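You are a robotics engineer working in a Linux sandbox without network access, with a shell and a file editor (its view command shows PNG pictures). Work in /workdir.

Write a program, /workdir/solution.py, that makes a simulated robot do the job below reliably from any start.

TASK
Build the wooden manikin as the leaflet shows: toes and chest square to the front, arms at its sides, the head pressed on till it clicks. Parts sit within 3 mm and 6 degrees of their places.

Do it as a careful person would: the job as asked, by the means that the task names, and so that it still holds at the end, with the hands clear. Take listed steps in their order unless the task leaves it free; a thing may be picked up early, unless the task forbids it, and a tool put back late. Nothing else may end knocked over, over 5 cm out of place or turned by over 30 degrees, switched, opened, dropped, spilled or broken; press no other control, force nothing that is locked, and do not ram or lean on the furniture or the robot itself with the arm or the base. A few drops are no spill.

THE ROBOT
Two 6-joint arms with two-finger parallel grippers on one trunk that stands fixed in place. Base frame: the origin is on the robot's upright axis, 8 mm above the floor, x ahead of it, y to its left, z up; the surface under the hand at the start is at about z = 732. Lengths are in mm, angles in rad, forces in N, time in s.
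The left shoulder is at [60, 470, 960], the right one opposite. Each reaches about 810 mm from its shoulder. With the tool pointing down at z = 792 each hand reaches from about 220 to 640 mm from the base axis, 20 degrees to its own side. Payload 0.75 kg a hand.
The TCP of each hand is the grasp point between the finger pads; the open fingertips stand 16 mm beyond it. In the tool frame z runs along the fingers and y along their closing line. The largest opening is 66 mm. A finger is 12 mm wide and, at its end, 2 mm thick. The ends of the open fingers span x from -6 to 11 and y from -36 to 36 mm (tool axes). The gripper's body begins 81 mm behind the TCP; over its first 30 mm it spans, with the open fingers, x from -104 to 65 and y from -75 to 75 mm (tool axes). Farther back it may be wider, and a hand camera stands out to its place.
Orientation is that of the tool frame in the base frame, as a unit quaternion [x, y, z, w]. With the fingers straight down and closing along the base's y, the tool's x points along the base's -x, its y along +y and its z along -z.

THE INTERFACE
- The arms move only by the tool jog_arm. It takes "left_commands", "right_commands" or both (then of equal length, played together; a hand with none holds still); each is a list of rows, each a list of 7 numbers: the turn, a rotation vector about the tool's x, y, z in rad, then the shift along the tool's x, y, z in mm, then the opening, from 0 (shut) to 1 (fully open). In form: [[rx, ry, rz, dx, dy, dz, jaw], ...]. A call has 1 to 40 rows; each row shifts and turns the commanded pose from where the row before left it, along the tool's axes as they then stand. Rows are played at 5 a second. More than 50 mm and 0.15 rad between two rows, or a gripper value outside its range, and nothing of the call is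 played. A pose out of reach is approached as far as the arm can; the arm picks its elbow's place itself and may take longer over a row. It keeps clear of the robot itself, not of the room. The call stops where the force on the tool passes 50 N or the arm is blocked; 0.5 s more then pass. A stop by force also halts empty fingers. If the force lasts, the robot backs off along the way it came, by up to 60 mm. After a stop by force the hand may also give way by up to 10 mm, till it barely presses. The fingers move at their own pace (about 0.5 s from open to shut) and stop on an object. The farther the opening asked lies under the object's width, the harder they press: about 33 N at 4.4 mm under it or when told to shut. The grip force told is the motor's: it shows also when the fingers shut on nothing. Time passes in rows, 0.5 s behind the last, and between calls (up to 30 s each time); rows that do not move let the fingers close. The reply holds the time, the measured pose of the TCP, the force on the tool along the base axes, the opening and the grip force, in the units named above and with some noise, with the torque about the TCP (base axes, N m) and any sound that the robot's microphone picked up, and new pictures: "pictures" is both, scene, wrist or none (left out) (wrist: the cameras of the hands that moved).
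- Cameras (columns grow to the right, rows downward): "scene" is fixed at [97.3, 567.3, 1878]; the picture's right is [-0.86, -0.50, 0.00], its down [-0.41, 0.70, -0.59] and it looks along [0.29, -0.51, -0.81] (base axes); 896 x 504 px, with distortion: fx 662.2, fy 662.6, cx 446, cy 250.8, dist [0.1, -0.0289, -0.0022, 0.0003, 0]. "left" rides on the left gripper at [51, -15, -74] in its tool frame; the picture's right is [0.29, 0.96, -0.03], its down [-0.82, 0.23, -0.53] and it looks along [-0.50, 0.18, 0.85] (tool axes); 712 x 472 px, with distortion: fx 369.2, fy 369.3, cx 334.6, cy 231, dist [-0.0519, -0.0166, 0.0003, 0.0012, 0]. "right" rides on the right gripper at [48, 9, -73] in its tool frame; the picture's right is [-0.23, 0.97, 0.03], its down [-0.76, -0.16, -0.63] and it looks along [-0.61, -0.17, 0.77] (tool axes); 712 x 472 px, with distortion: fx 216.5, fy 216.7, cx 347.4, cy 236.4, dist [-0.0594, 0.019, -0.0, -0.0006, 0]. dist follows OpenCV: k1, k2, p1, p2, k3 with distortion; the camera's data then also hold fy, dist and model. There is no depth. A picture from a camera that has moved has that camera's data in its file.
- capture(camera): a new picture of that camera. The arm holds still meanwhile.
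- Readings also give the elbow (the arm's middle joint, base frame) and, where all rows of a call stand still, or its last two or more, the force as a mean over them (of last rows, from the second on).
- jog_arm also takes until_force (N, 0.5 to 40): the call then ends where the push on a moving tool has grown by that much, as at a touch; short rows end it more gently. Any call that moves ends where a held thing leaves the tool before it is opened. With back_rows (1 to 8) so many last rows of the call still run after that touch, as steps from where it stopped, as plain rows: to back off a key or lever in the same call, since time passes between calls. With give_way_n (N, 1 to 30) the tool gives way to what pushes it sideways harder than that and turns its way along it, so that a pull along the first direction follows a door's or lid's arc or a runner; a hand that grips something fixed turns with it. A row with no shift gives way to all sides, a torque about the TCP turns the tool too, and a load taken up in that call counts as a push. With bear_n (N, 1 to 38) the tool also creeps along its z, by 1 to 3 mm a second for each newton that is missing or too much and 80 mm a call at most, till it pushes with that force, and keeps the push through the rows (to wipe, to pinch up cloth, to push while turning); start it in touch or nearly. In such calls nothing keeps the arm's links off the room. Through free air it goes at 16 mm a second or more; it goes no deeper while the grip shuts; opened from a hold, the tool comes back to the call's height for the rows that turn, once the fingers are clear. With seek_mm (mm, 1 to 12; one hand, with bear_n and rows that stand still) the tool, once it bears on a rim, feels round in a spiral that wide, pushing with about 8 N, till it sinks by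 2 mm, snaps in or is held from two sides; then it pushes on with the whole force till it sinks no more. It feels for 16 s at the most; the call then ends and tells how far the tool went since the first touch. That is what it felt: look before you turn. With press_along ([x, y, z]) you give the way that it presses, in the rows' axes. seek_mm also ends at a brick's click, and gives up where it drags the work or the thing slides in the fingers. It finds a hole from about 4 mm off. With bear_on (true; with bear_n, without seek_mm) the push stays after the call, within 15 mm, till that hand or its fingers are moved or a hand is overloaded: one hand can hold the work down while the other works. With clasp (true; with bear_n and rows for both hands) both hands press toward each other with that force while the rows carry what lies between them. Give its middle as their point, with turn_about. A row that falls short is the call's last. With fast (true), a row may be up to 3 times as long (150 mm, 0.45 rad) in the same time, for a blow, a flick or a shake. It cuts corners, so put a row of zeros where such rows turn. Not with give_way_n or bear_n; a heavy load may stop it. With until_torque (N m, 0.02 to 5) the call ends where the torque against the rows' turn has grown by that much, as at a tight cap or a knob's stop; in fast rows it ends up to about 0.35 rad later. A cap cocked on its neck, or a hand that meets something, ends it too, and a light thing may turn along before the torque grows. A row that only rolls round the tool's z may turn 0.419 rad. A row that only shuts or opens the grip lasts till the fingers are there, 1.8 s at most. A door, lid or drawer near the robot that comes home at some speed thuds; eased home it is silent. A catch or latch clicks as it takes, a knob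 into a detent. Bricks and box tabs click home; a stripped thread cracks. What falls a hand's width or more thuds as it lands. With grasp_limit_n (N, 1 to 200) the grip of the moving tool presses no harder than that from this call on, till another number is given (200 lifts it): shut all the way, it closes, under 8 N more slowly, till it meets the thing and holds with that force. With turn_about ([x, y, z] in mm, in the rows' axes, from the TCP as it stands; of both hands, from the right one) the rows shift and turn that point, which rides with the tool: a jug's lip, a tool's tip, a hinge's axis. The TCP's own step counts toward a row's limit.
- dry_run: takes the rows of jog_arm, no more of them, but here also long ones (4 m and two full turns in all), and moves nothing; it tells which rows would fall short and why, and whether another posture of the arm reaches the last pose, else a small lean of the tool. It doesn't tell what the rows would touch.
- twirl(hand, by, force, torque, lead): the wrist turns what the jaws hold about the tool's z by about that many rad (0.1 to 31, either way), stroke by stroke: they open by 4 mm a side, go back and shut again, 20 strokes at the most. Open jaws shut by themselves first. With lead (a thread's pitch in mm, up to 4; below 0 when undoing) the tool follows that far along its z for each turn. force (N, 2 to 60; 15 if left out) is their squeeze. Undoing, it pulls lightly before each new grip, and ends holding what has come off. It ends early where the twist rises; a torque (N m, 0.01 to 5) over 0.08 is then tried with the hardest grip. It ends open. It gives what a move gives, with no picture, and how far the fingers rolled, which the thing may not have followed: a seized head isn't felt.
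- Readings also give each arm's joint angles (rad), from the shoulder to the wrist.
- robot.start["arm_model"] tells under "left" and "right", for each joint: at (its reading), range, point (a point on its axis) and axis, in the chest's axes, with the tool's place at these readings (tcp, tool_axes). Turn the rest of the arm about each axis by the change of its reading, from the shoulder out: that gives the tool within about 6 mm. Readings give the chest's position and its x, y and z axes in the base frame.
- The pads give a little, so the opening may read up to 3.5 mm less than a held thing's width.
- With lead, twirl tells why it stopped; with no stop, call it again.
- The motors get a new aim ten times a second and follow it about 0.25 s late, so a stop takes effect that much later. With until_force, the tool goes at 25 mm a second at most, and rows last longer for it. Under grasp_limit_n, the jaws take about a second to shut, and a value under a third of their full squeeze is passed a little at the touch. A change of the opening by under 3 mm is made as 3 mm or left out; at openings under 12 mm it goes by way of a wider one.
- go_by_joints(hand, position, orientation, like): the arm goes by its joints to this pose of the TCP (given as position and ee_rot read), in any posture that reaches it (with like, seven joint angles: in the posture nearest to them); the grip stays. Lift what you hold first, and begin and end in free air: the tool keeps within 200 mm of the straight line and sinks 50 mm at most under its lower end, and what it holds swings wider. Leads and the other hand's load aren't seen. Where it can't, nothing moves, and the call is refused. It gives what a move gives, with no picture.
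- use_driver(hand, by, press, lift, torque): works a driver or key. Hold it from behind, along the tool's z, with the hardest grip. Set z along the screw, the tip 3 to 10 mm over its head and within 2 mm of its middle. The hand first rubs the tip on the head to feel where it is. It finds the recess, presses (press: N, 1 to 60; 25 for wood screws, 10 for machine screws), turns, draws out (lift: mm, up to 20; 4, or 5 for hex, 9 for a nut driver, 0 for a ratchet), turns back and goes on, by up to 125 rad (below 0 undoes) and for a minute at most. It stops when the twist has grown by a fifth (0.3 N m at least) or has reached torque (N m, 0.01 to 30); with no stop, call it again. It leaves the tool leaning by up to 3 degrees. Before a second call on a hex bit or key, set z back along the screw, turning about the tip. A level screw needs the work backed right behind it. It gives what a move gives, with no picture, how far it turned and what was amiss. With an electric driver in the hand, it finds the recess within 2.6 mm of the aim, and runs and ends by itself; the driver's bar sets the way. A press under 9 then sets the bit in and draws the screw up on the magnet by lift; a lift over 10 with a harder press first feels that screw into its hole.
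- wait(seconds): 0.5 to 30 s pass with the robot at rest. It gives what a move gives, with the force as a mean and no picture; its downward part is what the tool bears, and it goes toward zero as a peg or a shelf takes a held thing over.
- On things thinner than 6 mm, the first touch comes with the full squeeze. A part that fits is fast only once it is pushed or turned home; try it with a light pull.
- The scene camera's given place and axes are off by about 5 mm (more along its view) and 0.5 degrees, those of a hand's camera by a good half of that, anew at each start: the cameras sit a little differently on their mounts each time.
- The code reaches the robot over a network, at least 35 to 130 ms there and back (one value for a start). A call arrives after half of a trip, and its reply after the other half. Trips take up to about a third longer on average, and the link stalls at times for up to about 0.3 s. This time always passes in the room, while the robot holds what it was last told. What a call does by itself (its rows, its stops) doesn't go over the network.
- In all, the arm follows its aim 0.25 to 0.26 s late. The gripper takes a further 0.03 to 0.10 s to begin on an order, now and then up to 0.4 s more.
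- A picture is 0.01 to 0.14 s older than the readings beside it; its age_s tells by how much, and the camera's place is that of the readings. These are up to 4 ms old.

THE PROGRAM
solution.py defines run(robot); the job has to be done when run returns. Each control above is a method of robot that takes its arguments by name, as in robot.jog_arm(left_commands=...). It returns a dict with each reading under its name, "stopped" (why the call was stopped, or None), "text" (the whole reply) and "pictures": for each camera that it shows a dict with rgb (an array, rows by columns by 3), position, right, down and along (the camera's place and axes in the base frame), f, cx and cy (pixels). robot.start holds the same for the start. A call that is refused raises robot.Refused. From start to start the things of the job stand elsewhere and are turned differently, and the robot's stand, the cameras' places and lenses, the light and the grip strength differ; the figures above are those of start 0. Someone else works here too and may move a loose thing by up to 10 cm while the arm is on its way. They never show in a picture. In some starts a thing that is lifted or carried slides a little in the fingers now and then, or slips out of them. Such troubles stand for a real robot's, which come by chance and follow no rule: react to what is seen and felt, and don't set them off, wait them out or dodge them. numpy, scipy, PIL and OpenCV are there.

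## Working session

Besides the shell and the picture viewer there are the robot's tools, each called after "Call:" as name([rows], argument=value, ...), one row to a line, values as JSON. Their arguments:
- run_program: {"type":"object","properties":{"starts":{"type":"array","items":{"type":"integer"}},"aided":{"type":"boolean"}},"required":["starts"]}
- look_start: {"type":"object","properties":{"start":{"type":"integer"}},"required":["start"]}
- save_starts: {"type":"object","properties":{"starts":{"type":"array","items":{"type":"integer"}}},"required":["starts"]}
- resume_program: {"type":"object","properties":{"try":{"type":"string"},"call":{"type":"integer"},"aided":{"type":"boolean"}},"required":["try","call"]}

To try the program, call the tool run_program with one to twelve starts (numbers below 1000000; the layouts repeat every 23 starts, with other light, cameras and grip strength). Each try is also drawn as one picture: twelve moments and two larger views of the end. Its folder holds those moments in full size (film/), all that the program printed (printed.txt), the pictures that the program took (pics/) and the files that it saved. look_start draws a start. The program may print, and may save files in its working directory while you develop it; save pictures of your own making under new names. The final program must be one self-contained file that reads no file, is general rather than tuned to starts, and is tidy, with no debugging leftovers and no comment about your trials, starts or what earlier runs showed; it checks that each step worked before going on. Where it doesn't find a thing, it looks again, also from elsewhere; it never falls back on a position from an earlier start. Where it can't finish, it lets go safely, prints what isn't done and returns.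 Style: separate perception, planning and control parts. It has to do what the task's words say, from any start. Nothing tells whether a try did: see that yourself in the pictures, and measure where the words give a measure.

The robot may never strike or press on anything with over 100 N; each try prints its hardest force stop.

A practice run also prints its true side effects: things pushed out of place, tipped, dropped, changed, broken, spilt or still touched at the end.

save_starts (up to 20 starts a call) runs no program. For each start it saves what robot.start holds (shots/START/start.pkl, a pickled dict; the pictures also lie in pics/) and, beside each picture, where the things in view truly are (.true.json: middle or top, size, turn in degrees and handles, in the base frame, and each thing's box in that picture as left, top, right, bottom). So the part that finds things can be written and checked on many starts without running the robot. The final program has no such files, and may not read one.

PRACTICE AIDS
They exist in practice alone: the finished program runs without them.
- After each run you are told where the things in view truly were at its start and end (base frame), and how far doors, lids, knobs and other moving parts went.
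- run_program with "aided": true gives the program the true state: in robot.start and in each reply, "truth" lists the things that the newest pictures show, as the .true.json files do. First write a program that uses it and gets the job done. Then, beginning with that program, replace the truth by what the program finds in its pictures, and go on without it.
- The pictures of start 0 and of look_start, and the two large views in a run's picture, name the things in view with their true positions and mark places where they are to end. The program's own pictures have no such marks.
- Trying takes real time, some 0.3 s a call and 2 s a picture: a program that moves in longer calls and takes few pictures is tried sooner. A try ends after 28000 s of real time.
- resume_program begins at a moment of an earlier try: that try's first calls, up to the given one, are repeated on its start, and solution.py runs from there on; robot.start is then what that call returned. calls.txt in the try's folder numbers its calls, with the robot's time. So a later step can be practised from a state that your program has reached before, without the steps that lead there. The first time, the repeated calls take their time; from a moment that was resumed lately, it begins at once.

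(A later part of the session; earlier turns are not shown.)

```bash
cd /workdir && cat src/20_shapes.py src/22_manikin.py
```

```text
# ======================================================================================
# Shapes
# ======================================================================================

class Solid:
    """A convex body."""

    def __init__(self, corners):
        self.hull = hull = ConvexHull(corners)
        self.corners = hull.points[hull.vertices]
        planes = np.unique(hull.equations.round(4), axis=0)
        self.normals, self.levels = planes[:, :3], planes[:, 3]
        self.middle = (self.corners.min(axis=0) + self.corners.max(axis=0)) / 2
        self.radius = length(self.corners - self.middle).max()

    def moved(self, pose):
        return Solid(apply(pose, self.corners))

    def distance(self, points):
        """How far points are outside; near edges it tells a little less than the truth."""
        return (points @ self.normals.T + self.levels).max(axis=-1)

    def hides(self, eye, points, margin):
        """Which points lie in or behind the body, grown by a margin, as seen from the eye."""
        rays = points - eye
        along = np.clip(rays @ (self.middle - eye) / np.sum(rays * rays, axis=-1), 0, 1)
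        near = length(eye + along[:, None] * rays - self.middle) < self.radius + 2 * abs(margin)
        if near.any():
            slope = rays[near] @ self.normals.T + 1e-12
            crossing = (margin - self.normals @ eye - self.levels) / slope
            enters = np.where(slope < 0, crossing, 0).max(axis=1, initial=0)
            near[near] = enters < np.where(slope > 0, crossing, 1).min(axis=1, initial=1)
        return near

    def skin(self, spacing):
        """Points all over the surface."""
        points = [self.corners]
        for a, b, c in self.hull.points[self.hull.simplices]:
            steps = np.linspace(0, 1, 2 + int(1.5 * length([a - b, b - c, c - a]).max() / spacing))
            u, v = combinations_of(steps, steps)
            points.append((a + np.outer(u, b - a) + np.outer(v, c - a))[u + v < 1.001])
        return thinned(np.concatenate(points), spacing)

    def edges(self, spacing):
        """Rows of a point on an edge, the edge's direction and the normals of its two faces."""
        hull = self.hull
        face, corner = np.nonzero(hull.neighbors > np.arange(len(hull.neighbors))[:, None])
        start, end = (hull.points[hull.simplices[face, (corner + k) % 3]] for k in (1, 2))
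        one, other = hull.equations[face, :3], hull.equations[hull.neighbors[face, corner], :3]
        count = np.where(angle_between(one, other) > 0.01, np.ceil(length(end - start) / spacing), 0).astype(int)
        edge = np.repeat(np.arange(len(count)), count)
        share = (np.arange(len(edge)) - (np.cumsum(count) - count)[edge] + 0.5) / count[edge]
        return np.stack([start[edge] + share[:, None] * (end - start)[edge], unit(end - start)[edge],
                         one[edge], other[edge]], axis=1)


class Shape:
    """Convex solids, and marks on their upward faces as rows of a point and a direction."""

    def __init__(self, solids, marks, spacing):
        self.solids, self.marks, self.spacing = solids, marks, spacing
        self.corners = np.concatenate([solid.corners for solid in solids])

    def distance(self, points):
        return np.min([solid.distance(points) for solid in self.solids], axis=0)

    def edges(self):
        """The solids' edges, less those buried in a neighbour."""
        rows = np.concatenate([solid.edges(self.spacing) for solid in self.solids])
        return rows[self.distance(rows[:, 0] + 0.3 * unit(rows[:, 2] + rows[:, 3])) > 0.05]

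    def skin(self):
        return np.concatenate([solid.skin(1.5 * self.spacing) for solid in self.solids])

    def layer(self, inner, outer, step):
        """Points of a grid whose distance from the surface lies in the given range."""
        low, high = self.corners.min(axis=0) - outer, self.corners.max(axis=0) + outer
        grid = np.array(combinations_of(*(np.arange(a, b, step) for a, b in zip(low, high)))).T
        grid += (low + high) / 2 - grid.mean(axis=0)
        distance = self.distance(grid)
        return grid[(distance > inner) & (distance < outer)]

    def filling(self):
        return self.layer(-np.inf, 0.0, 2.0)

    def outline(self, eye):
        """Points of the outline and the marks that an eye sees, and directions across them."""
        facing = np.einsum("ni,nki->nk", self.edges[:, 0] - eye, self.edges[:, 2:])
        rim = self.edges[facing[:, 0] * facing[:, 1] < 0]
        marks = self.marks[unit(eye - self.marks[:, 0])[:, 2] > 0.35]
        points, along = np.concatenate([rim[:, :2], marks]).swapaxes(0, 1)
        rays = unit(points - eye)
        across = np.cross(along, rays)
        keep, across = length(across) > 0.3, unit(across)
        probes = np.concatenate([rim[:, 0] + 0.5 * unit(rim[:, 2] + rim[:, 3]) + 4 * rays[:len(rim)], marks[:, 0] + 0.3 * UP])
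        for solid in self.solids:
            keep &= ~solid.hides(eye, probes, 0.0)
        return points[keep], across[keep]


def thinned(points, spacing):
    return points[np.unique(np.floor(points / spacing) @ [1, 1e4, 1e8], return_index=True)[1]]


@functools.lru_cache(maxsize=256)
def coarse_skin(solid):
    return solid.skin(4.0 if solid.radius < 65 else 12.0)


def block(x, y, z):
    return Solid(np.array(list(itertools.product(x, y, z)), float))


def turned(profile, x=0.0, y=0.0, oval=1.0, sides=24):
    """The convex pieces of a lathe-turned body, from its radii at rising heights."""
    heights, radii = np.array(list(profile.items()), float).T
    rings = np.stack([x + oval * np.outer(radii, np.cos(full_turn(sides))),
                      y + np.outer(radii, np.sin(full_turn(sides))), np.outer(heights, np.ones(sides))], axis=-1)
    waists = 1 + np.flatnonzero(np.diff(np.diff(radii) / np.diff(heights)) > 1e-6)
    return [Solid(rings[low:high + 1].reshape(-1, 3)) for low, high in itertools.pairwise([0, *waists, len(rings)])]


def loop(corners, count):
    """Marks along a closed line, so many to each of its sides."""
    corners = np.array(corners, float)
    sides = np.roll(corners, -1, axis=0) - corners
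    return np.concatenate([np.stack([corners + (k + 0.5) / count * sides, unit(sides)], axis=1) for k in range(count)])


FULL_OPENING = 66.0
FINGER_SECTIONS = [((-1.5, 9.5), (0, 2), 15.5), ((-16, 18), (1, 19), -20), ((-23, 28), (1.3, 24), -34),
                   ((-28, 29), (2, 26), -48), ((-22, 22), (2, 25), -73)]
PALM = [block((-27, 24), (-76, 76), (-100, -72)), block((-115, -30), (-25, 25), (-142, -90)),
        block((-38, 20), (-34, 34), (-140, -85)), block((-38, 38), (-38, 38), (-232, -136))]
LINK = [block((-45, 45), (-45, 45), (z, z + 120)) for z in (-50, 70, 190)]


@functools.lru_cache(maxsize=None)
def fingers(width):
    return [Solid(np.array([(x, side * (width / 2 + y), z) for xs, ys, z in FINGER_SECTIONS for x in xs for y in ys]))
            for side in (1, -1)]


def between_fingers(points):
    """Which points, given in the tool's frame, closing fingers would meet."""
    spans, _, heights = (np.array(column[::-1]) for column in zip(*FINGER_SECTIONS))
    low, high = (np.interp(points[:, 2], heights, edge) for edge in spans.T)
    return (points[:, 0] > low) & (points[:, 0] < high) & (points[:, 2] < heights[-1])


@functools.lru_cache(maxsize=None)
def camera_housing(x, y, z):
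    return block((20, x + 16), (y - 14, y + 14), (z - 24, z + 6))


def hand_back(mount):
    """The hand without its fingers, in the tool's frame."""
    return PALM + [camera_housing(*mount[:3, 3].round())]


# The kit at its usual size. A part's frame lies at the lower mouth of its bore, with z along the
# bore and the figure's front towards -y.
HEIGHT = {"plinth": 17.3, "shin": 56.0, "thigh": 58.0, "hip": 32.7, "waist": 14.85, "chest": 48.0, "arm": 14.5}
ROD_TOP, LEG_SPREAD, SPINE_TOP = 147.0, 11.65, 107.5
SHOULDER_SPREAD, SHOULDER_SEAT, SHOULDER_TOP = 29.5, 28.5, 45.0
BOARD = (250.0, 135.0, 10.0)
POSTS, POST_SEAT, POST_TOP = [(-215, 90), (180, 70)], 120.0, 136.0
PEGS = [(-60, 60), (40, 60), (105, 50), (-162, 40), (-138, 40), (-190, -70), (-120, -70), (120, -70), (190, -70)]
LABEL = [(x, y, HEIGHT["plinth"]) for x, y in ((-20.5, -35), (20.5, -35), (20.5, -48.5), (-20.5, -48.5))]
ROUND_PARTS = ("thigh", "waist", "head")
HANGING = pose_of(about(1, 3.8 * DEG), [-0.5, 0, 0.3])      # how an arm leans on its pin


def pin(low, high, x=0.0, y=0.0):
    return turned({low: 1.8, high - 2: 1.8, high: 0.9}, x, y, sides=12)


def kit_solids():
    disc = turned({0: 62, 12.5: 62, HEIGHT["plinth"]: 55}, sides=32)
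    foot = [(side * (x - bevel), y + bevel, z) for side in (1, -1) for x, y in ((6.3, -5), (7.8, -21.5), (4.3, -31.7))
            for z, bevel in ((0, 0), (6, 0), (7.7, 1.3))]
    limb = (turned({-82: 2.5, -81: 3.3, -56: 5.4, -49.3: 4, -45.5: 5, -42: 3.8, -40: 4.7, -7: 6.1, 7: 5.3, 11: 2.3}, sides=16)
            + turned({-101.4: 1.6, -92: 5.4, -86: 5.2, -82: 3.6}, oval=0.53, sides=16))
    slant = shift([12.1, 0, 0]) @ pose_of(about(1, -4 * DEG))
    return {
        "board": ([block((-BOARD[0], BOARD[0]), (-BOARD[1], BOARD[1]), (-1, BOARD[2] - 1))]
                  + [turned({BOARD[2]: 3.5, POST_SEAT: 3.5}, x, y, sides=12)[0] for x, y in POSTS]),
        "disc": disc,
        "plinth": disc + pin(17, ROD_TOP, LEG_SPREAD) + pin(17, ROD_TOP, -LEG_SPREAD),
        "shin": turned({0: 7.3, 7: 7.3, 13: 5.4, 40: 8.2, 56: 6.3})[::-1] + [Solid(np.array(foot))],
        "thigh": turned({0: 4.5, 2: 6.5, 5: 7.5, 8: 7, 10.4: 6, 10.5: 7.4, 46: 10.6, 58: 8})[::-1],
        "hip": turned({0: 13.3, 8: 14.9, 20: 13.3, 31.5: 9.8, 32.7: 8}, oval=1.6) + pin(32, SPINE_TOP),
        "waist": turned({0: 7.5, 3: 9.8, 7.4: 10.75, 11.85: 9.8, 14.85: 7.5}),
        "chest": (turned({0: 9.3, 30: 13.3, 40: 14, 45: 11.3, 48: 5.3}, oval=1.5) + [block((-33, 33), (-4, 4), (26, SHOULDER_SEAT))]
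                  + pin(28, SHOULDER_TOP, SHOULDER_SPREAD) + pin(28, SHOULDER_TOP, -SHOULDER_SPREAD)),
        "arm": turned({0: 4.9, 3.7: 7.1, 7.25: 7.35, 10.5: 7, 14.5: 4.5}) + [solid.moved(slant) for solid in limb],
        "head": turned({0: 5.6, 9: 5.6, 15: 9.3, 25: 12, 32: 12.8, 38: 10.5, 42: 6.5, 44: 2})[::-1],
    }


KIT = kit_solids()


@functools.lru_cache(maxsize=None)
def kit_shape(name, scale):
    marks = np.zeros((0, 2, 3))
    if name == "plinth":
        marks = loop(LABEL, 10)
    elif name in HEIGHT and name != "hip":
        marks = loop(about(2, full_turn(12)) @ [2.4, 0, HEIGHT[name]], 1)
    return Shape([Solid(solid.corners * scale) for solid in KIT[name]], marks * [[scale], [1]],
                 12.0 if name == "board" else 2.0)


@functools.lru_cache(maxsize=None)
def resting_poses(name, scale):
    """The ways in which a part can rest on the plane z = 0, with its weight over the origin."""
    shape = kit_shape(name, scale)
    hull, weight = Solid(shape.corners), shape.filling.mean(axis=0)
    heights = -(hull.normals @ weight + hull.levels)
    steady = hull.distance(weight + hull.normals * heights[:, None]) < 0.02
    downs = [-UP] * (name != "arm")
    for down in hull.normals[steady & (heights < 30)][np.argsort(heights[steady & (heights < 30)])]:
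        if name in ROUND_PARTS:
            down = np.array([length(down[:2]), 0, -abs(down[2]) if name == "waist" else down[2]])
        if all(angle_between(down, other) > 0.5 for other in downs):
            downs.append(down)
    turns = [swing(down + [1e-6, 0, 0], -UP) for down in downs]
    return [pose_of(turn, [*-(turn @ weight)[:2], -(shape.corners @ turn[2]).min()]) for turn in turns]


@dataclass(eq=False)
class Thing:
    """A thing of the kit and where it is.

    So many points of its outline were last in sight, and the pictures bore out such a share of them.
    """
    name: str
    scale: float
    pose: np.ndarray
    support: float = 0.0
    in_sight: int = 0

    @property
    def shape(self):
        return kit_shape(self.name, self.scale)

    @property
    def middle(self):
        return apply(self.pose, self.shape.solids[0].middle)

    def at(self, *point):
        """The thing's frame, moved to a point that is given at the kit's usual size."""
        return self.pose @ shift(np.multiply(point, self.scale))

    def adjust(self, change):
        pivot = shift(self.middle)
        self.pose = (nudged(pivot, change[:6]) @ inverse(pivot) @ self.pose
                     @ shift(-change[6] * self.shape.solids[0].middle))
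        self.scale *= 1 + change[6]
```

```bash
cd /workdir && cat src/60_job.py
```

```text
# ======================================================================================
# The job
# ======================================================================================

# The turns that need no correction while the figure is being built, and once it is whole.
SQUARE_AT_FIRST = {"shin": 3.0 * DEG, "chest": 2.0 * DEG, "arm": 15 * DEG}
SQUARE_AT_LAST = {"shin": 4.0 * DEG, "chest": 3.2 * DEG, "arm": 3.5 * DEG}
PATIENCE = 12       # troubles before a step is given up


class Job:
    """Decides from what is known about the scene what is to be done next."""

    def __init__(self, robot):
        self.rig, self.scene = Rig(robot), None
        self.goals = []             # the seats towards which the part in hand is on its way
        self.stale = False          # things may have moved unseen
        self.inspected = False      # the figure was found in order and has not been touched since
        self.corrections, self.troubles = Counter(), Counter()

    def explore(self):
        """Calibrates the arms and finds all things, with more views as long as that fails.

        Once it is known where things stand, views from low down make the calibration finer.
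        """
        rig, views = self.rig, []
        for arm in rig.arms:
            arm.anchor(rest_posture(arm))
        for tries_left in (2, 1, 0):
            views += rig.overview(3 if views else 5)
            try:
                self.make_sense(views, [])
                break
            except Trouble:
                if not tries_left:
                    raise
        self.make_sense(views, rig.side_views(14))

    def make_sense(self, views, side_views):
        """Sets up the arms' calibration and the scene, in a frame in which the board is level."""
        rig = self.rig
        mounts, marks = calibrate(views + side_views, {arm.side: arm.chain for arm in rig.arms})
        board = find_board(Survey(views))
        level = shift(board.pose[:3, 3]) @ spin(heading(board.pose)) @ inverse(board.pose)
        board.pose, marks = level @ board.pose, apply(level, marks)
        for arm in rig.arms:
            arm.chain.foot, arm.mount = level @ arm.chain.foot, mounts[arm.side]
        for view in views:
            view.pose, view.tool = level @ view.pose, level @ view.tool
        survey = Survey(views)
        scene = Scene(board, find_plinth(survey, board), find_leaflet(marks, board))
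        scene.loose = self.scene.loose if self.scene else []
        self.scene = rig.scene = scene
        self.find_loose(survey)
        scene.clutter = find_clutter(survey, board, scene.things[1:], marks)

    def find_loose(self, survey):
        """Checks where the loose parts were thought to be, and searches for those that are not there."""
        scene = self.scene
        for part in scene.loose:
            fit({part: resting_doubt(part, scene.board)}, best_views(survey.views, part.middle, 10), scene.things)
        scene.loose = [part for part in scene.loose if part.support > 0.55]
        known = scene.things[2:]
        names = list((Counter(step.name for step in STEPS) - Counter(part.name for part in known)).elements())
        pins = [("arm", seat) for seat in post_seats(scene)] + [(seat.step.name, seat) for seat in open_seats(scene)]
        perched = [Thing(name, scene.board.scale, seat.frame() @ spin(turn) @ (HANGING if name == "arm" else np.eye(4)), 0.7)
                   for name, seat in pins if name in names for turn in full_turn(1 if name in ROUND_PARTS else 12)]
        if names:
            scene.loose += find_parts(survey, scene.board, scene.plinth, names, known, perched)
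        for seat in open_seats(scene):
            for part in scene.loose:
                if part.name == seat.step.name and seat.holds(part):
                    scene.build(seat.step, part)

    def take_stock(self):
        """Looks the whole scene over again, and finds what has moved."""
        scene = self.scene
        self.rig.rest(*self.rig.arms)
        survey = Survey(self.rig.overview(3))
        riders = [replace(part, pose=inverse(scene.plinth.pose) @ part.pose) for part in scene.built.values()]
        scene.shift_figure(find_plinth(survey, scene.board, riders).pose)
        self.find_loose(survey)
        self.stale = False

    def plan(self, parts, seats):
        """The next move for one of like parts; the hardest one goes first and has the choice of seats."""
        rig, scene, self.goals = self.rig, self.scene, seats
        for scene.cramped in (False, True):
            moves = [plan_move(scene, part, seats, rig.rooms(part), rig.chance) for part in parts]
            move = max(moves, key=lambda move: move.cost if move.cost < NO_WAY_YET else -move.cost)
            if NO_WAY_YET <= move.cost < np.inf:
                self.goals = stepping_stones(scene, move.part, seats, rig.rooms(move.part), rig.chance) or seats
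                move = plan_move(scene, move.part, self.goals, rig.rooms(move.part), rig.chance)
            if move.cost < np.inf:
                return move
        for other in sorted(scene.loose, key=lambda one: length(one.middle - parts[0].middle)):
            if other not in parts and length(other.middle - parts[0].middle) < 160:
                move = plan_clearing(scene, other, rig.rooms(other), parts[0], rig.chance)
                if move.cost < np.inf:
                    self.goals = [move.seat]
                    return move
        raise Trouble(f"no hand can take the {parts[0].name}")

    def fetch(self, parts, seats):
        if not parts:
            raise Trouble(f"the {seats[0].step.name} is not found")
        self.rig.rest(*self.rig.arms)
        move = self.plan(parts, seats)
        self.inspected = False
        grasp(self.rig, move)
        move.arm.slide(shift(UP * move.lift) @ move.arm.pose)
        self.deliver(move.arm, [move.seat] if move.seat else [])

    def deliver(self, arm, planned):
        """Brings a held part to its planned seat, else to another goal, the other hand or a waiting place."""
        rig, scene, part = self.rig, self.scene, arm.held
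        rig.rest(rig.other(arm))
        if has_slipped(rig, arm):
            locate_held(rig, arm, rig.watch(arm, part))
        room = rig.room(arm)
        delivery = plan_delivery(arm, room, planned) or plan_delivery(arm, room, self.goals)
        if not delivery and self.hand_over(arm):
            return
        delivery = delivery or plan_delivery(arm, room, waiting_seats(scene, part, resting_poses(part.name, part.scale), rig.chance))
        if not delivery:
            raise Trouble(f"the {part.name} cannot be put anywhere with this grip")
        seat, tool = delivery
        put(rig, arm, seat, tool)
        locate_on_seat(scene, part, seat, rig.watch(arm, part))
        if seat.step:
            if not seat.holds(part):
                raise Trouble(f"the {part.name} is not on its pin")
            scene.build(seat.step, part)
            while self.needs_correction(seat.step):
                self.correct(seat.step)

    def hand_over(self, giver):
        """Passes the held part to the other hand, if that hand can then seat it; tells whether it did."""
        rig, part, taker = self.rig, giver.held, self.rig.other(giver)
        room = Room(self.scene.obstacles(part), self.scene.floor)
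        targets = seat_stations({taker: room.beside(giver, rest_posture(giver), FULL_OPENING)}, grips_for(part.name, part.scale), self.goals)
        cost, posture = plan_meeting(room, giver, giver.hold, giver.width, targets)
        if cost < np.inf:
            rig.go(giver, posture)
            locate_held(rig, giver, rig.watch(giver, part))
            move = best_move(part, part_stations({taker: rig.room(taker, part)}, part, 0.0), targets)
            if move.cost < np.inf:
                grasp(rig, move)
        return taker.held is part

    def sits_well(self, step):
        offset = seat_for(self.scene, step).offset(self.scene.built[step])
        if step == HEAD:
            return self.rig.clicked or offset.height < 2
        limits = SQUARE_AT_LAST if HEAD in self.scene.built else SQUARE_AT_FIRST
        return abs(offset.turn) < limits.get(step.name, np.pi) + 0.2 * DEG * self.corrections[step] and offset.height < 2.5

    def needs_correction(self, step):
        return not self.sits_well(step) and self.corrections[step] < 8

    def correct(self, step):
        """Twists a built part round, or takes hold of it again to set it straight and down."""
        rig, part, seat = self.rig, self.scene.built[step], seat_for(self.scene, step)
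        offset = seat.offset(part)
        self.corrections[step] += 1
        rig.rest(*rig.arms)
        if step.name == "arm" and offset.height < 2.5 and (move := plan_twist(part, rig.rooms(part))).cost < np.inf:
            self.inspected = False
            twist_arm(rig, move, np.clip(-offset.turn, -0.25, 0.25))
        elif (move := plan_turn(part, seat, rig.rooms(part))).cost < np.inf:
            self.inspected = False
            grasp(rig, move)
            measure_held(rig, move.arm, seat)
            set_down(rig, move.arm, seat)
            locate_on_seat(self.scene, part, seat, rig.watch(move.arm, part))

    def inspect(self):
        """Measures the whole figure from all round, and corrects what does not sit well."""
        rig, scene = self.rig, self.scene
        rig.rest(*rig.arms)
        targets = [scene.built[Step("arm", side)].middle for side in (1, -1, 1, -1)] + [scene.plinth.at(0, -20, 30)[:3, 3]]
        views = rig.tour(targets, (0.4, 1.6), (60, 130), Room(scene.obstacles(), scene.floor))
        fit({thing: doubt(0.02, 0.1 if thing.name == "arm" else 0.05, 1.5, 1) for thing in scene.figure},
            views, scene.things, (5.0, 3.0, 1.8, 1.8), 0.7)
        require_seen(scene.plinth)
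        for step, part in list(scene.built.items()):
            if step.name in SQUARE_AT_LAST and part.support < SEEN:
                fit_from(part.pose @ spin(full_turn(18)), part, doubt(0.06, 0.2, 1.5, 1), views, scene.things)
            if step.name in ("arm", "head") and is_gone(part, views, scene.things):
                del scene.built[step]
                raise Trouble(f"the {part.name} is no longer on the figure")
        self.inspected = True
        for step in filter(self.needs_correction, list(scene.built)):
            self.correct(step)
            if step == CHEST and not self.inspected:
                break

    def advance(self):
        """Does the next thing that is due; tells whether there was one."""
        rig, scene = self.rig, self.scene
        if not scene:
            self.explore()
        elif holders := [arm for arm in rig.arms if arm.held]:
            self.deliver(holders[0], [])
        elif self.stale:
            self.take_stock()
        elif not scene.built and not stands_firm(scene):
            self.fetch([scene.plinth], [plinth_seat(scene)])
        elif seats := open_seats(scene):
            self.fetch([part for part in scene.loose if part.name == seats[0].step.name], seats)
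        elif not self.inspected:
            self.inspect()
        else:
            return False
        return True

    def recover(self, for_good):
        """Frees the hands after a trouble. A part stays in hand unless it has given trouble there before."""
        rig, scene = self.rig, self.scene
        rig.call("wait", seconds=1.5)
        for arm in sorted(rig.arms, key=lambda one: one.held is not None):
            part = arm.held
            if part and (arm.width < 1.5 or part in scene.built.values() or part.name == "head" and rig.clicked):
                arm.held, scene.loose = None, [one for one in scene.loose if one is not part]
            withdraw(rig, arm)
            if arm.held:
                self.troubles[part] += 1
                if for_good or self.troubles[part] > 1:
                    lay_aside(rig, arm)
        self.stale = not any(arm.held for arm in rig.arms)

    def undone(self):
        """What is not done, in words."""
        built = self.scene.built if self.scene else {}
        return ([f"{step.name} not in place" for step in STEPS if step not in built]
                + [f"{step.name} not straight" for step in built if not self.sits_well(step)]
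                + ["the head has not clicked"] * (not self.rig.clicked))

    def work(self):
        going = True
        while going:
            try:
                going = self.advance()
            except Trouble as trouble:
                print("trouble:", trouble)
                if not self.scene:
                    return
                self.troubles[len(self.scene.built)] += 1
                going, self.stale = self.troubles[len(self.scene.built)] < PATIENCE, True
                with contextlib.suppress(Trouble):
                    self.recover(for_good=not going)
        for arm in self.rig.arms:
            with contextlib.suppress(Trouble):
                self.rig.rest(arm)


def run(robot):
    job = Job(robot)
    job.work()
    undone = job.undone()
    print("not done: " + "; ".join(undone) if undone else "done: the manikin is built and its head has clicked")
```

```bash
cd /workdir && cat src/50_control.py src/52_handling.py
```

```text
# ======================================================================================
# Control
# ======================================================================================

class Arm:
    """Moves one arm in joint space and makes up for the sag and friction of its joints."""
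    ROW_SHIFT, ROW_TURN, ROWS = 46.0, 0.14, 40
    SOFTNESS = np.array([4.0, 4.1, 4.5, 10.0, 9.0, 10.0]) * 1e-6    # rad for each N mm

    def __init__(self, rig, side):
        self.rig, self.side = rig, side
        start = rig.robot.start
        self.chain = Chain(start["arm_model"][side], np.array(start["chest position"], float))
        self.held = None            # the thing in the fingers
        self.take_reading(start)
        self.jaw = float(np.clip(self.width / FULL_OPENING, 0, 1))
        self.way = np.ones(6)       # the direction in which each joint last moved
        self.command = None         # the commanded pose, when known
        self.aim = None             # its joint values
        self.mount = inverse(self.pose) @ View(start["pictures"][side], side).told

    def take_reading(self, reply):
        """Merges the coarse joint angles with the finer reading of the tool's pose."""
        side = self.side
        q = self.chain.from_reading(reply[f"{side}_joint angles"])
        read = pose_of(Rotation.from_quat(reply[f"{side}_ee_rot"]).as_matrix(), reply[f"{side}_position"])
        weight = 1 / np.repeat([7e-4, 0.1], 3)
        rows = np.vstack([weight[:, None] * self.chain.jacobian(q), np.eye(6) / 6e-4])
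        gap = np.r_[weight * twist_between(self.chain.read_pose(q), read), np.zeros(6)]
        q += np.linalg.lstsq(rows, gap, rcond=None)[0]
        if self.held:
            self.held.pose = self.chain.pose(q) @ inverse(self.hold)
        self.q, self.width = q, reply[f"{side}_grip_width"]
        self.force = np.array(reply.get(f"{side}_mean force", reply[f"{side}_ft_force"]), float)

    @property
    def pose(self):
        return self.chain.pose(self.q)

    @property
    def hold(self):
        """The tool's pose in the frame of the held thing."""
        return inverse(self.held.pose) @ self.pose

    @property
    def front(self):
        """The fingers and what they hold, in the tool's frame."""
        load = [solid.moved(inverse(self.hold)) for solid in self.held.shape.solids] if self.held else []
        return fingers(round(self.width)) + load

    @property
    def covers(self):
        """The arm as it may stand in a camera's way: poses, solids and margins."""
        _, fore, tool = self.chain.frames(self.q)
        return [(tool, fingers(round(self.width)) + hand_back(self.mount), 2.0), (fore, LINK, 0.0)]

    def lead(self, q, way):
        """How far the command has to be ahead of joints that move in the given directions."""
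        load = 6.4 * np.sin(q[1] + self.chain.crank) + 3.4 * np.sin(q[1] + q[2])
        sag = np.array([0, 2.3 + 3.25 * load, 6.5, 0.5, 1.5, 0])
        friction = np.array([2.4, 7.2 + 1.85 * abs(load), 7.5, 3.5, 4.0, 3.0])
        return (way * friction - sag) * 1e-3

    def anchor(self, q):
        """Goes to q by the robot's own joint move, after which the commanded pose is known."""
        self.way = np.where(np.abs(q - self.q) > 0.01, np.sign(q - self.q), 0)
        aim = q + self.lead(q, self.way)
        pose = self.chain.read_pose(aim)
        self.aim = None
        self.rig.call("go_by_joints", hand=self.side, position=pose[:3, 3].tolist(),
                      orientation=Rotation.from_matrix(pose[:3, :3]).as_quat().tolist(),
                      like=self.chain.to_reading(aim))
        self.aim, self.command = aim, pose

    def send(self, aims, **options):
        """Plays joint commands as rows, rounded as the robot rounds them."""
        rows = []
        for aim in aims:
            twist = twist_between(self.command, self.chain.read_pose(aim))
            size = max(length(twist[3:]) / self.ROW_SHIFT, length(twist[:3]) / self.ROW_TURN)
            count = 1 + int(size / (3 if options.get("fast") else 1))
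            for pose in self.chain.read_pose(np.linspace(self.aim, aim, count + 1)[1:]):
                step = inverse(self.command) @ pose
                turn, move = rotation_vector(step[:3, :3]).round(4), step[:3, 3].round(1)
                rows.append([*turn.tolist(), *move.tolist(), self.jaw])
                self.command = self.command @ pose_of(rotation(turn), move)
            self.aim = aim
        for first in range(0, len(rows), self.ROWS):
            reply = self.rig.call("jog_arm", **{f"{self.side}_commands": rows[first:first + self.ROWS]}, **options)
            if reply["stopped"]:
                self.aim, self.command, self.way = self.q.copy(), self.chain.read_pose(self.q), np.zeros(6)
                raise Trouble(f"the {self.side} arm {reply['stopped']}")

    def follow(self, path, take_up=False, **options):
        """Leads the joints through the given values.

        With take_up, joints that turn back first get a row of their own to overcome friction.
        """
        aims, last = [], self.q
        stray = self.aim - self.q - self.lead(self.q, self.way)
        for q in path:
            way = np.where(np.abs(q - last) > 1e-6, np.sign(q - last), self.way)
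            stray = stray * np.exp(-np.abs(q - last).max() / 0.02)
            stray = np.where(way == self.way, stray, 0.0)
            if take_up and np.any(way[1:3] != self.way[1:3]):
                aims.append(last + self.lead(last, 0.8 * way) + stray)
            aims.append(q + self.lead(q, way) + stray)
            self.way, last = way, q
        self.send(aims, **options)

    def travel(self, path):
        """Moves through free air along a joint path, slowly at its ends and corners."""
        path = np.array([self.q, *path])
        bends = angle_between(path[1:-1] - path[:-2], path[2:] - path[1:-1])
        places = []
        for start, end in itertools.pairwise([0, *1 + np.flatnonzero(bends > 0.3), len(path) - 1]):
            shares = np.linspace(0, 1, 4 + int((end - start) / (2.5 if self.held else 4.0)))[1:]
            places += list(start + (end - start) * shares ** 2 * (3 - 2 * shares))
        self.follow(np.array([np.interp(places, np.arange(len(path)), joint) for joint in path.T]).T, fast=True)
        if np.abs(self.q - path[-1]).max() > 0.06:
            self.anchor(path[-1])

    def slide(self, goal, step=3.0, **options):
        """Moves the tool along a straight line, as closely as the joints' limits allow."""
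        path = np.array(list(itertools.accumulate(straight_line(self.pose, goal, step), self.chain.approach, initial=self.q)))
        rest = twist_between(self.chain.pose(path[-1]), goal)
        if length(rest[3:]) > 5 or length(rest[:3]) > 0.2:
            raise Trouble(f"the {self.side} arm cannot follow a straight line there")
        idle = np.abs(path - self.q).max(axis=0) < 8e-4
        path[:, idle] = self.q[idle]
        self.follow(path[1:], take_up=True, **options)

    def miss(self, goal, point, axis):
        """How far a point of the tool is from its goal: across the axis, along it, and the turn."""
        gap = apply(goal, point) - apply(self.pose, point)
        along = gap @ axis
        return length(gap - along * axis), abs(along), length(twist_between(self.pose, goal)[:3])

    def settle(self, goal, point=(0, 0, 0), axis=UP, within=(0.5, 1.0, 0.012), tries=10):
        """Creeps to a pose in small steps, sparing joints that would have to turn back."""
        point = np.asarray(point, float)
        weight = np.zeros((6, 6))
        weight[:3, :3] = np.eye(3) / within[2]
        weight[3:, 3:] = np.eye(3) / within[0] + np.outer(axis, axis) * (1 / within[1] - 1 / within[0])
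        for attempt in range(tries):
            if np.all(self.miss(goal, point, axis) < np.multiply(within, 1 + 0.13 * attempt)):
                break
            gap = weight @ np.r_[twist_between(self.pose, goal)[:3], apply(goal, point) - apply(self.pose, point)]
            self.follow([self.q + self.best_step(weight @ self.chain.jacobian(self.q + self.chain.offsets, point), gap)])

    def best_step(self, effect, gap):
        """The joint step that leaves the least error, counting how roughly each joint answers."""
        onward, back = np.full(6, 5e-4), np.array([1.2, 4.0, 3.0, 1.5, 1.5, 1.5]) * 1e-3
        best = (np.inf, None)
        for moving in itertools.product((False, True), repeat=6):
            moving = np.array(moving)
            if moving.any():
                step = np.zeros(6)
                step[moving] = np.linalg.lstsq(effect[:, moving], gap, rcond=None)[0]
                rough = moving * (np.where(step * self.way > 0, onward, back) + 0.05 * np.abs(step))
                cost = np.sum((gap - effect @ step) ** 2) + np.sum((effect * rough) ** 2)
                best = min(best, (cost, step), key=lambda entry: entry[0])
        return best[1]

    def roll(self, angle):
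        """Turns the last joint and no other."""
        self.send(self.aim + np.outer(np.linspace(0, angle, 4)[1:], np.eye(6)[5]))
        self.way = np.r_[self.way[:5], np.sign(angle)]

    def push_down(self, q, point, force):
        """Holds the joints at q and winds them up, so that a point of the tool pushes straight down."""
        torques = -force * self.chain.jacobian(q + self.chain.offsets, point)[5]
        aim = q + self.lead(q, self.way) + self.SOFTNESS * torques
        self.send([*np.linspace(self.aim, aim, 4)[1:], aim])

    def set_jaw(self, width, force=200):
        self.jaw = float(np.clip(width / FULL_OPENING, 0, 1))
        self.send([self.aim, self.aim], grasp_limit_n=force)


class Rig:
    """The robot in its scene: moves the arms clear of all things and takes pictures with them."""

    def __init__(self, robot):
        self.robot, self.scene = robot, None
        self.clicked = False        # whether the microphone has picked up a click
        self.arms = [Arm(self, side) for side in SIDES]
        self.chance = np.random.default_rng(0)

    def call(self, name, **arguments):
        try:
            reply = getattr(self.robot, name)(**arguments)
        except self.robot.Refused as refusal:
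            raise Trouble(f"{name} was refused: {refusal}") from refusal
        self.clicked |= any(sound in str(reply.get("heard")) for sound in ("click", "snap"))
        if "left_position" in reply:
            for arm in self.arms:
                arm.take_reading(reply)
        return reply

    def other(self, arm):
        return self.arms[1 - self.arms.index(arm)]

    def room(self, arm, without=None):
        other = self.other(arm)
        return Room(self.scene.obstacles(without or arm.held), self.scene.floor).beside(other, other.q, other.width)

    def rooms(self, part):
        return {arm: self.room(arm, part) for arm in self.arms}

    def go(self, arm, q):
        if not arm.chain.within_limits(q, 0.0):
            raise Trouble(f"the {arm.side} arm cannot reach there")
        if np.abs(arm.q - q).max() > 0.01:
            arm.travel(find_route(arm, q, self.room(arm)))

    def rest(self, *arms):
        for arm in arms:
            if np.abs(arm.q - rest_posture(arm)).max() > 0.04:
                self.go(arm, rest_posture(arm))
                arm.anchor(rest_posture(arm))
            if arm.jaw < 1 and not arm.held:
                arm.set_jaw(FULL_OPENING)

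    def look(self, arm):
        self.call("wait", seconds=0.5)
        view = View(self.call("capture", camera=arm.side)["pictures"][arm.side], arm.side, arm.q, arm.width)
        view.place_on(arm.chain, arm.mount)
        view.other_hand = self.other(arm).covers
        return view

    def look_at(self, arm, thing, eye, count, also=()):
        """Views of a thing, and also of some points, from other sides than an eye has and than each other."""
        probes = np.array([*apply(thing.pose, self.chance.choice(thing.shape.filling, 6)), *also])
        covers = [(one.pose, one.shape.solids, -2.0) for one in self.scene.things if one is not thing] + self.other(arm).covers
        views = []
        for _ in range(count):
            postures = view_postures(arm, probes, covers, [eye] + [view.eye for view in views], self.room(arm))
            for q in itertools.islice(postures, 0, 40, 10):
                with contextlib.suppress(NoWay):
                    self.go(arm, q)
                    views.append(self.look(arm))
                    break
        return views

    def watch(self, arm, thing, also=()):
        """Views of a thing: one from the hand that works on it, and two from the other hand."""
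        own = self.look(arm)
        views = [own, *self.look_at(self.other(arm), thing, own.eye, 2, also)]
        self.rest(self.other(arm))
        return views

    def tour(self, targets, pitches, distances, room):
        """Views of the targets by one arm after the other."""
        views = []
        for arm in self.arms:
            own = room.beside(self.other(arm), self.other(arm).q, FULL_OPENING)
            for q in survey_postures(arm, targets, pitches, distances, own, self.chance):
                with contextlib.suppress(NoWay):
                    arm.travel(find_route(arm, q, own))
                    views.append(self.look(arm))
            arm.travel(find_route(arm, rest_posture(arm), own))
        return views

    def overview(self, columns):
        """Views of the whole work area, taken from well above all that may be there."""
        targets = np.array(combinations_of([370, 490, 610], np.linspace(-330, 170, columns), [np.mean(WORK_Z)])).T
        points = block((680, 700), WORK_Y, (900, 1030)).skin(20)
        if self.scene:
            points = np.concatenate([points, self.scene.obstacles()])
        return self.tour(targets, (0.6, 1.6), (220, 380), Room(points, lambda places: WORK_Z[1] + 125))

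    def side_views(self, count):
        """Views from postures like those in which the arms will work on the figure."""
        targets = self.scene.plinth.middle + self.chance.uniform([-60, -120, 50], [60, 120, 260], (count, 3))
        return self.tour(targets, (0.0, 0.8), (60, 200), Room(self.scene.obstacles(), self.scene.floor))


# ======================================================================================
# Control: handling parts
# ======================================================================================

GRIP_FORCE = 20.0
SEEN = 0.4      # the least support at which a thing counts as seen


def require_seen(*things):
    for thing in things:
        if thing.support < SEEN:
            raise Trouble(f"the {thing.name} is not seen where it should be")


def reach(rig, move, within):
    """Brings an open hand round a part, looking on the way whether it and its neighbours are still in place."""
    scene, arm, part = rig.scene, move.arm, move.part
    giver, planned = rig.other(arm), part.pose @ move.hold
    views = rig.look_at(arm, part, (planned @ arm.mount)[:3, 3], 1)
    arm.set_jaw(move.width + PLAY)
    rig.go(arm, arm.chain.solve(planned @ shift(-UP * APPROACH)))
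    views.append(rig.look(arm))
    fit({part: doubt(0.1, 0.1, 2, 2) if giver.held else resting_doubt(part, scene.board)}, views, scene.things)
    require_seen(part)
    for thing in [scene.plinth, *scene.loose]:
        if length(thing.middle - part.middle) < 200 and is_gone(thing, views, scene.things):
            raise Trouble(f"the {thing.name} is no longer where it was")
    if length((part.pose @ move.hold - planned)[:3, 3]) > 6:
        raise Trouble(f"the {part.name} is not quite where it was")
    for back in (30, 14):
        arm.slide(part.pose @ move.hold @ shift(-UP * back))
    views.append(rig.look(arm))
    if is_gone(part, views[-1:], scene.things):
        raise Trouble(f"the {part.name} is no longer before the fingers")
    fit({part: doubt(0.02, 0.05, 1, 1)}, views, scene.things, (2.5,))
    goal = part.pose @ move.hold
    arm.slide(goal @ shift(-UP * 2), 2.0)
    arm.settle(goal, (4, 0, 8), goal[:3, 1], within, tries=7)


def grasp(rig, move):
    arm, part, giver = move.arm, move.part, rig.other(move.arm)
    reach(rig, move, (0.9, 0.7, 0.02))
    arm.set_jaw(0, GRIP_FORCE)
    if not max(0.6 * move.width - 3, 0.8) < arm.width < move.width + 4:
        raise Trouble(f"the fingers closed to {arm.width:.0f} mm on the {part.name}, which is {move.width:.0f} mm wide")
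    arm.held = part
    if giver.held:
        let_go(giver)
        rig.rest(giver)


def let_go(arm):
    arm.held = None
    arm.set_jaw(arm.width + PLAY + 1.5)
    arm.slide(arm.pose @ shift(-UP * APPROACH))


def twist_arm(rig, move, turn):
    """Turns a hanging arm on its pin by rolling the wrist alone, which leaves the rest of the figure still.

    A slanting hand tilts the arm as well, so it goes in strokes that stay within the pin's play.
    """
    arm, part = move.arm, move.part
    reach(rig, move, (0.9, 0.15, 0.03))
    roll = turn / arm.pose[2, 2]
    strokes = 1 + int(abs(roll) * length(arm.pose[:2, 2]) / (3 * DEG))
    for _ in range(strokes):
        arm.set_jaw(0, 4.0)
        arm.roll(roll / strokes)
        arm.set_jaw(move.width + PLAY)
    part.pose = nudged(part.pose, np.r_[UP * turn, 0, 0, 0])
    arm.slide(arm.pose @ shift(-UP * APPROACH))


def locate_held(rig, arm, views):
    """Finds a held part in the views; it may have slid, or swung about the line between the pads."""
    part, hold, things = arm.held, arm.hold, rig.scene.things
    fit({part: doubt(0.06, 0.12, 1.5, 1.5)}, views, things)
    if part.support < 0.55:
        slips = [pose_of(about(1, angle), [x + 4, 0, z + 8]) @ shift([-4, 0, -8])
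                 for angle, x, z in rig.chance.standard_t(3, (40, 3)) * [0.3, 3, 3]]
        fit_from([part.pose, *(arm.pose @ slips @ inverse(hold))], part, doubt(0.1, 0.3, 2, 2), views, things)
    require_seen(part)


def locate_on_seat(scene, part, seat, views):
    """Measures a part against the pin that it is to sit on."""
    owner, doubts = seat.owner, {part: doubt(0.03, 0.06, 1.5, 1.5)}
    if seat.step:
        plinth = replace(scene.plinth, pose=shift(scene.plinth.pose[:3, 3]) @ spin(heading(scene.plinth.pose)))
        fit({plinth: doubt(0, 0.012, 2, 0.5)}, views, [one for one in scene.things if one is not scene.plinth], play=0.7)
        if plinth.support > SEEN:
            scene.shift_figure(plinth.pose)
        doubts[owner] = doubt(0.006, 0.003, 1, 0.5) if owner is scene.plinth else doubt(0.015, 0.05, 1.5, 0.7)
    fit(doubts, views, scene.things, (4.0, 1.8), 0.7)
    require_seen(*doubts)


def lower(arm, seat, height):
    """Leads the held part down to a height over its seat; tells whether it got there unhindered."""
    part, behind = arm.held, 0.0
    for _ in range(30):
        now = seat.offset(part).height
        if now < height + 0.7 or behind > 4.5:
            break
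        aim = max(height, now - (3.5 if abs(now - seat.rise) < 9 else 18))
        arm.slide(seat.nearest(part, aim) @ arm.hold, 2.0)
        behind = 0.8 * behind + max(seat.offset(part).height - aim - 0.2 * (now - aim), 0) + 0.5 * (aim == height)
    return seat.offset(part).height < height + 2.5


def aim_at_seat(arm, seat, height):
    goal = seat.nearest(arm.held, height) @ arm.hold
    if length((goal - arm.pose)[:3, 3]) > 2:
        arm.slide(goal, 2.0)
    arm.settle(goal, inverse(arm.hold)[:3, 3], within=(0.5, 1.5, 0.01))


def measure_held(rig, arm, seat):
    part = arm.held
    views = rig.watch(arm, part, [part.pose[:3, 3] + UP * z for z in (2, -3, -14)] if seat.rise else ())
    locate_held(rig, arm, views)
    locate_on_seat(rig.scene, part, seat, views)
    return seat.offset(part)


def has_slipped(rig, arm):
    """Whether the hand's own camera shows the held part elsewhere than it is thought to be."""
    part, twin = arm.held, replace(arm.held)
    fit({twin: doubt(0.03, 0.03, 1, 1)}, [rig.look(arm)], [one for one in rig.scene.things if one is not part])
    return twin.support < SEEN or length((twin.pose - part.pose)[:3, 3]) > 2


def thread(rig, arm, seat):
    """Brings the held part from over a pin onto it, and down to just over its seat."""
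    for _ in range(7):
        offset = measure_held(rig, arm, seat)
        if seat.holds(arm.held):
            if offset.height < seat.halt + 5:
                return
        elif offset.height < seat.rise + 3:
            arm.slide(shift(UP * (seat.rise + 10 - offset.height)) @ arm.pose)
            continue
        elif offset.aside > 6 or offset.tilt > 0.1 or abs(offset.turn) > 0.2:
            aim_at_seat(arm, seat, max(offset.height, seat.rise + 10))
            continue
        else:
            aim_at_seat(arm, seat, seat.rise + 3)
        if lower(arm, seat, seat.halt) and not has_slipped(rig, arm):
            return
    raise Trouble(f"the {arm.held.name} does not go onto its pin")


def press_home(rig, arm, seat):
    """Pushes the held head down, harder and harder till it clicks, and then eases off."""
    point, goal = inverse(arm.hold)[:3, 3], seat.nearest(arm.held, 3.0) @ arm.hold
    arm.set_jaw(0)
    arm.slide(goal, 2.0)
    q = arm.chain.approach(arm.q, goal)
    for force in range(6, 43, 4):
        if not rig.clicked and arm.force[2] < 42:
            arm.push_down(q, point, force)
    arm.push_down(arm.q, point, 0)


def set_down(rig, arm, seat):
    """Sets the held part, which is just over its seat, straight and down, and lets go of it."""
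    part = arm.held
    with contextlib.suppress(Trouble):
        if abs(seat.offset(part).turn) > 1 * DEG or not seat.rise:
            aim_at_seat(arm, seat, min(seat.offset(part).height, seat.halt))
        if seat.step == HEAD:
            press_home(rig, arm, seat)
        else:
            lower(arm, seat, 0.0)
    if part.name == "arm" and seat.rise:
        part.pose = seat.nearest(part) @ HANGING
    let_go(arm)


def put(rig, arm, seat, tool):
    """Carries the held part to a seat, at which the tool will be about in the given pose."""
    rig.go(arm, arm.chain.solve(shift(UP * (seat.rise + HOVER)) @ tool))
    if seat.rise:
        arm.slide(shift(UP * (seat.rise + 12)) @ tool)
        thread(rig, arm, seat)
    else:
        measure_held(rig, arm, seat)
    set_down(rig, arm, seat)


def lay_aside(rig, arm):
    """Puts the held part down on the board as it is, without looking at it."""
    rig.rest(rig.other(arm), arm)
    delivery = plan_delivery(arm, rig.room(arm), waiting_seats(rig.scene, arm.held, [lowered(arm)], rig.chance))
    if not delivery:
        raise Trouble(f"there is no place to put the {arm.held.name}")
    seat, tool = delivery
    rig.go(arm, arm.chain.solve(shift(UP * HOVER) @ tool))
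    lower(arm, seat, 1.0)
    let_go(arm)


def withdraw(rig, arm):
    """Takes a hand clear of the work: straight up with a part, or else opened and back along its fingers."""
    if not arm.held and arm.jaw == 0:
        arm.set_jaw(arm.width + PLAY)
    for _ in range(6 if arm.held else 2):
        if rig.room(arm).arm_gaps(arm, arm.q, arm.front).min() < 10:
            arm.slide(shift(30 * UP) @ arm.pose if arm.held else arm.pose @ shift(-UP * APPROACH / 2))
```

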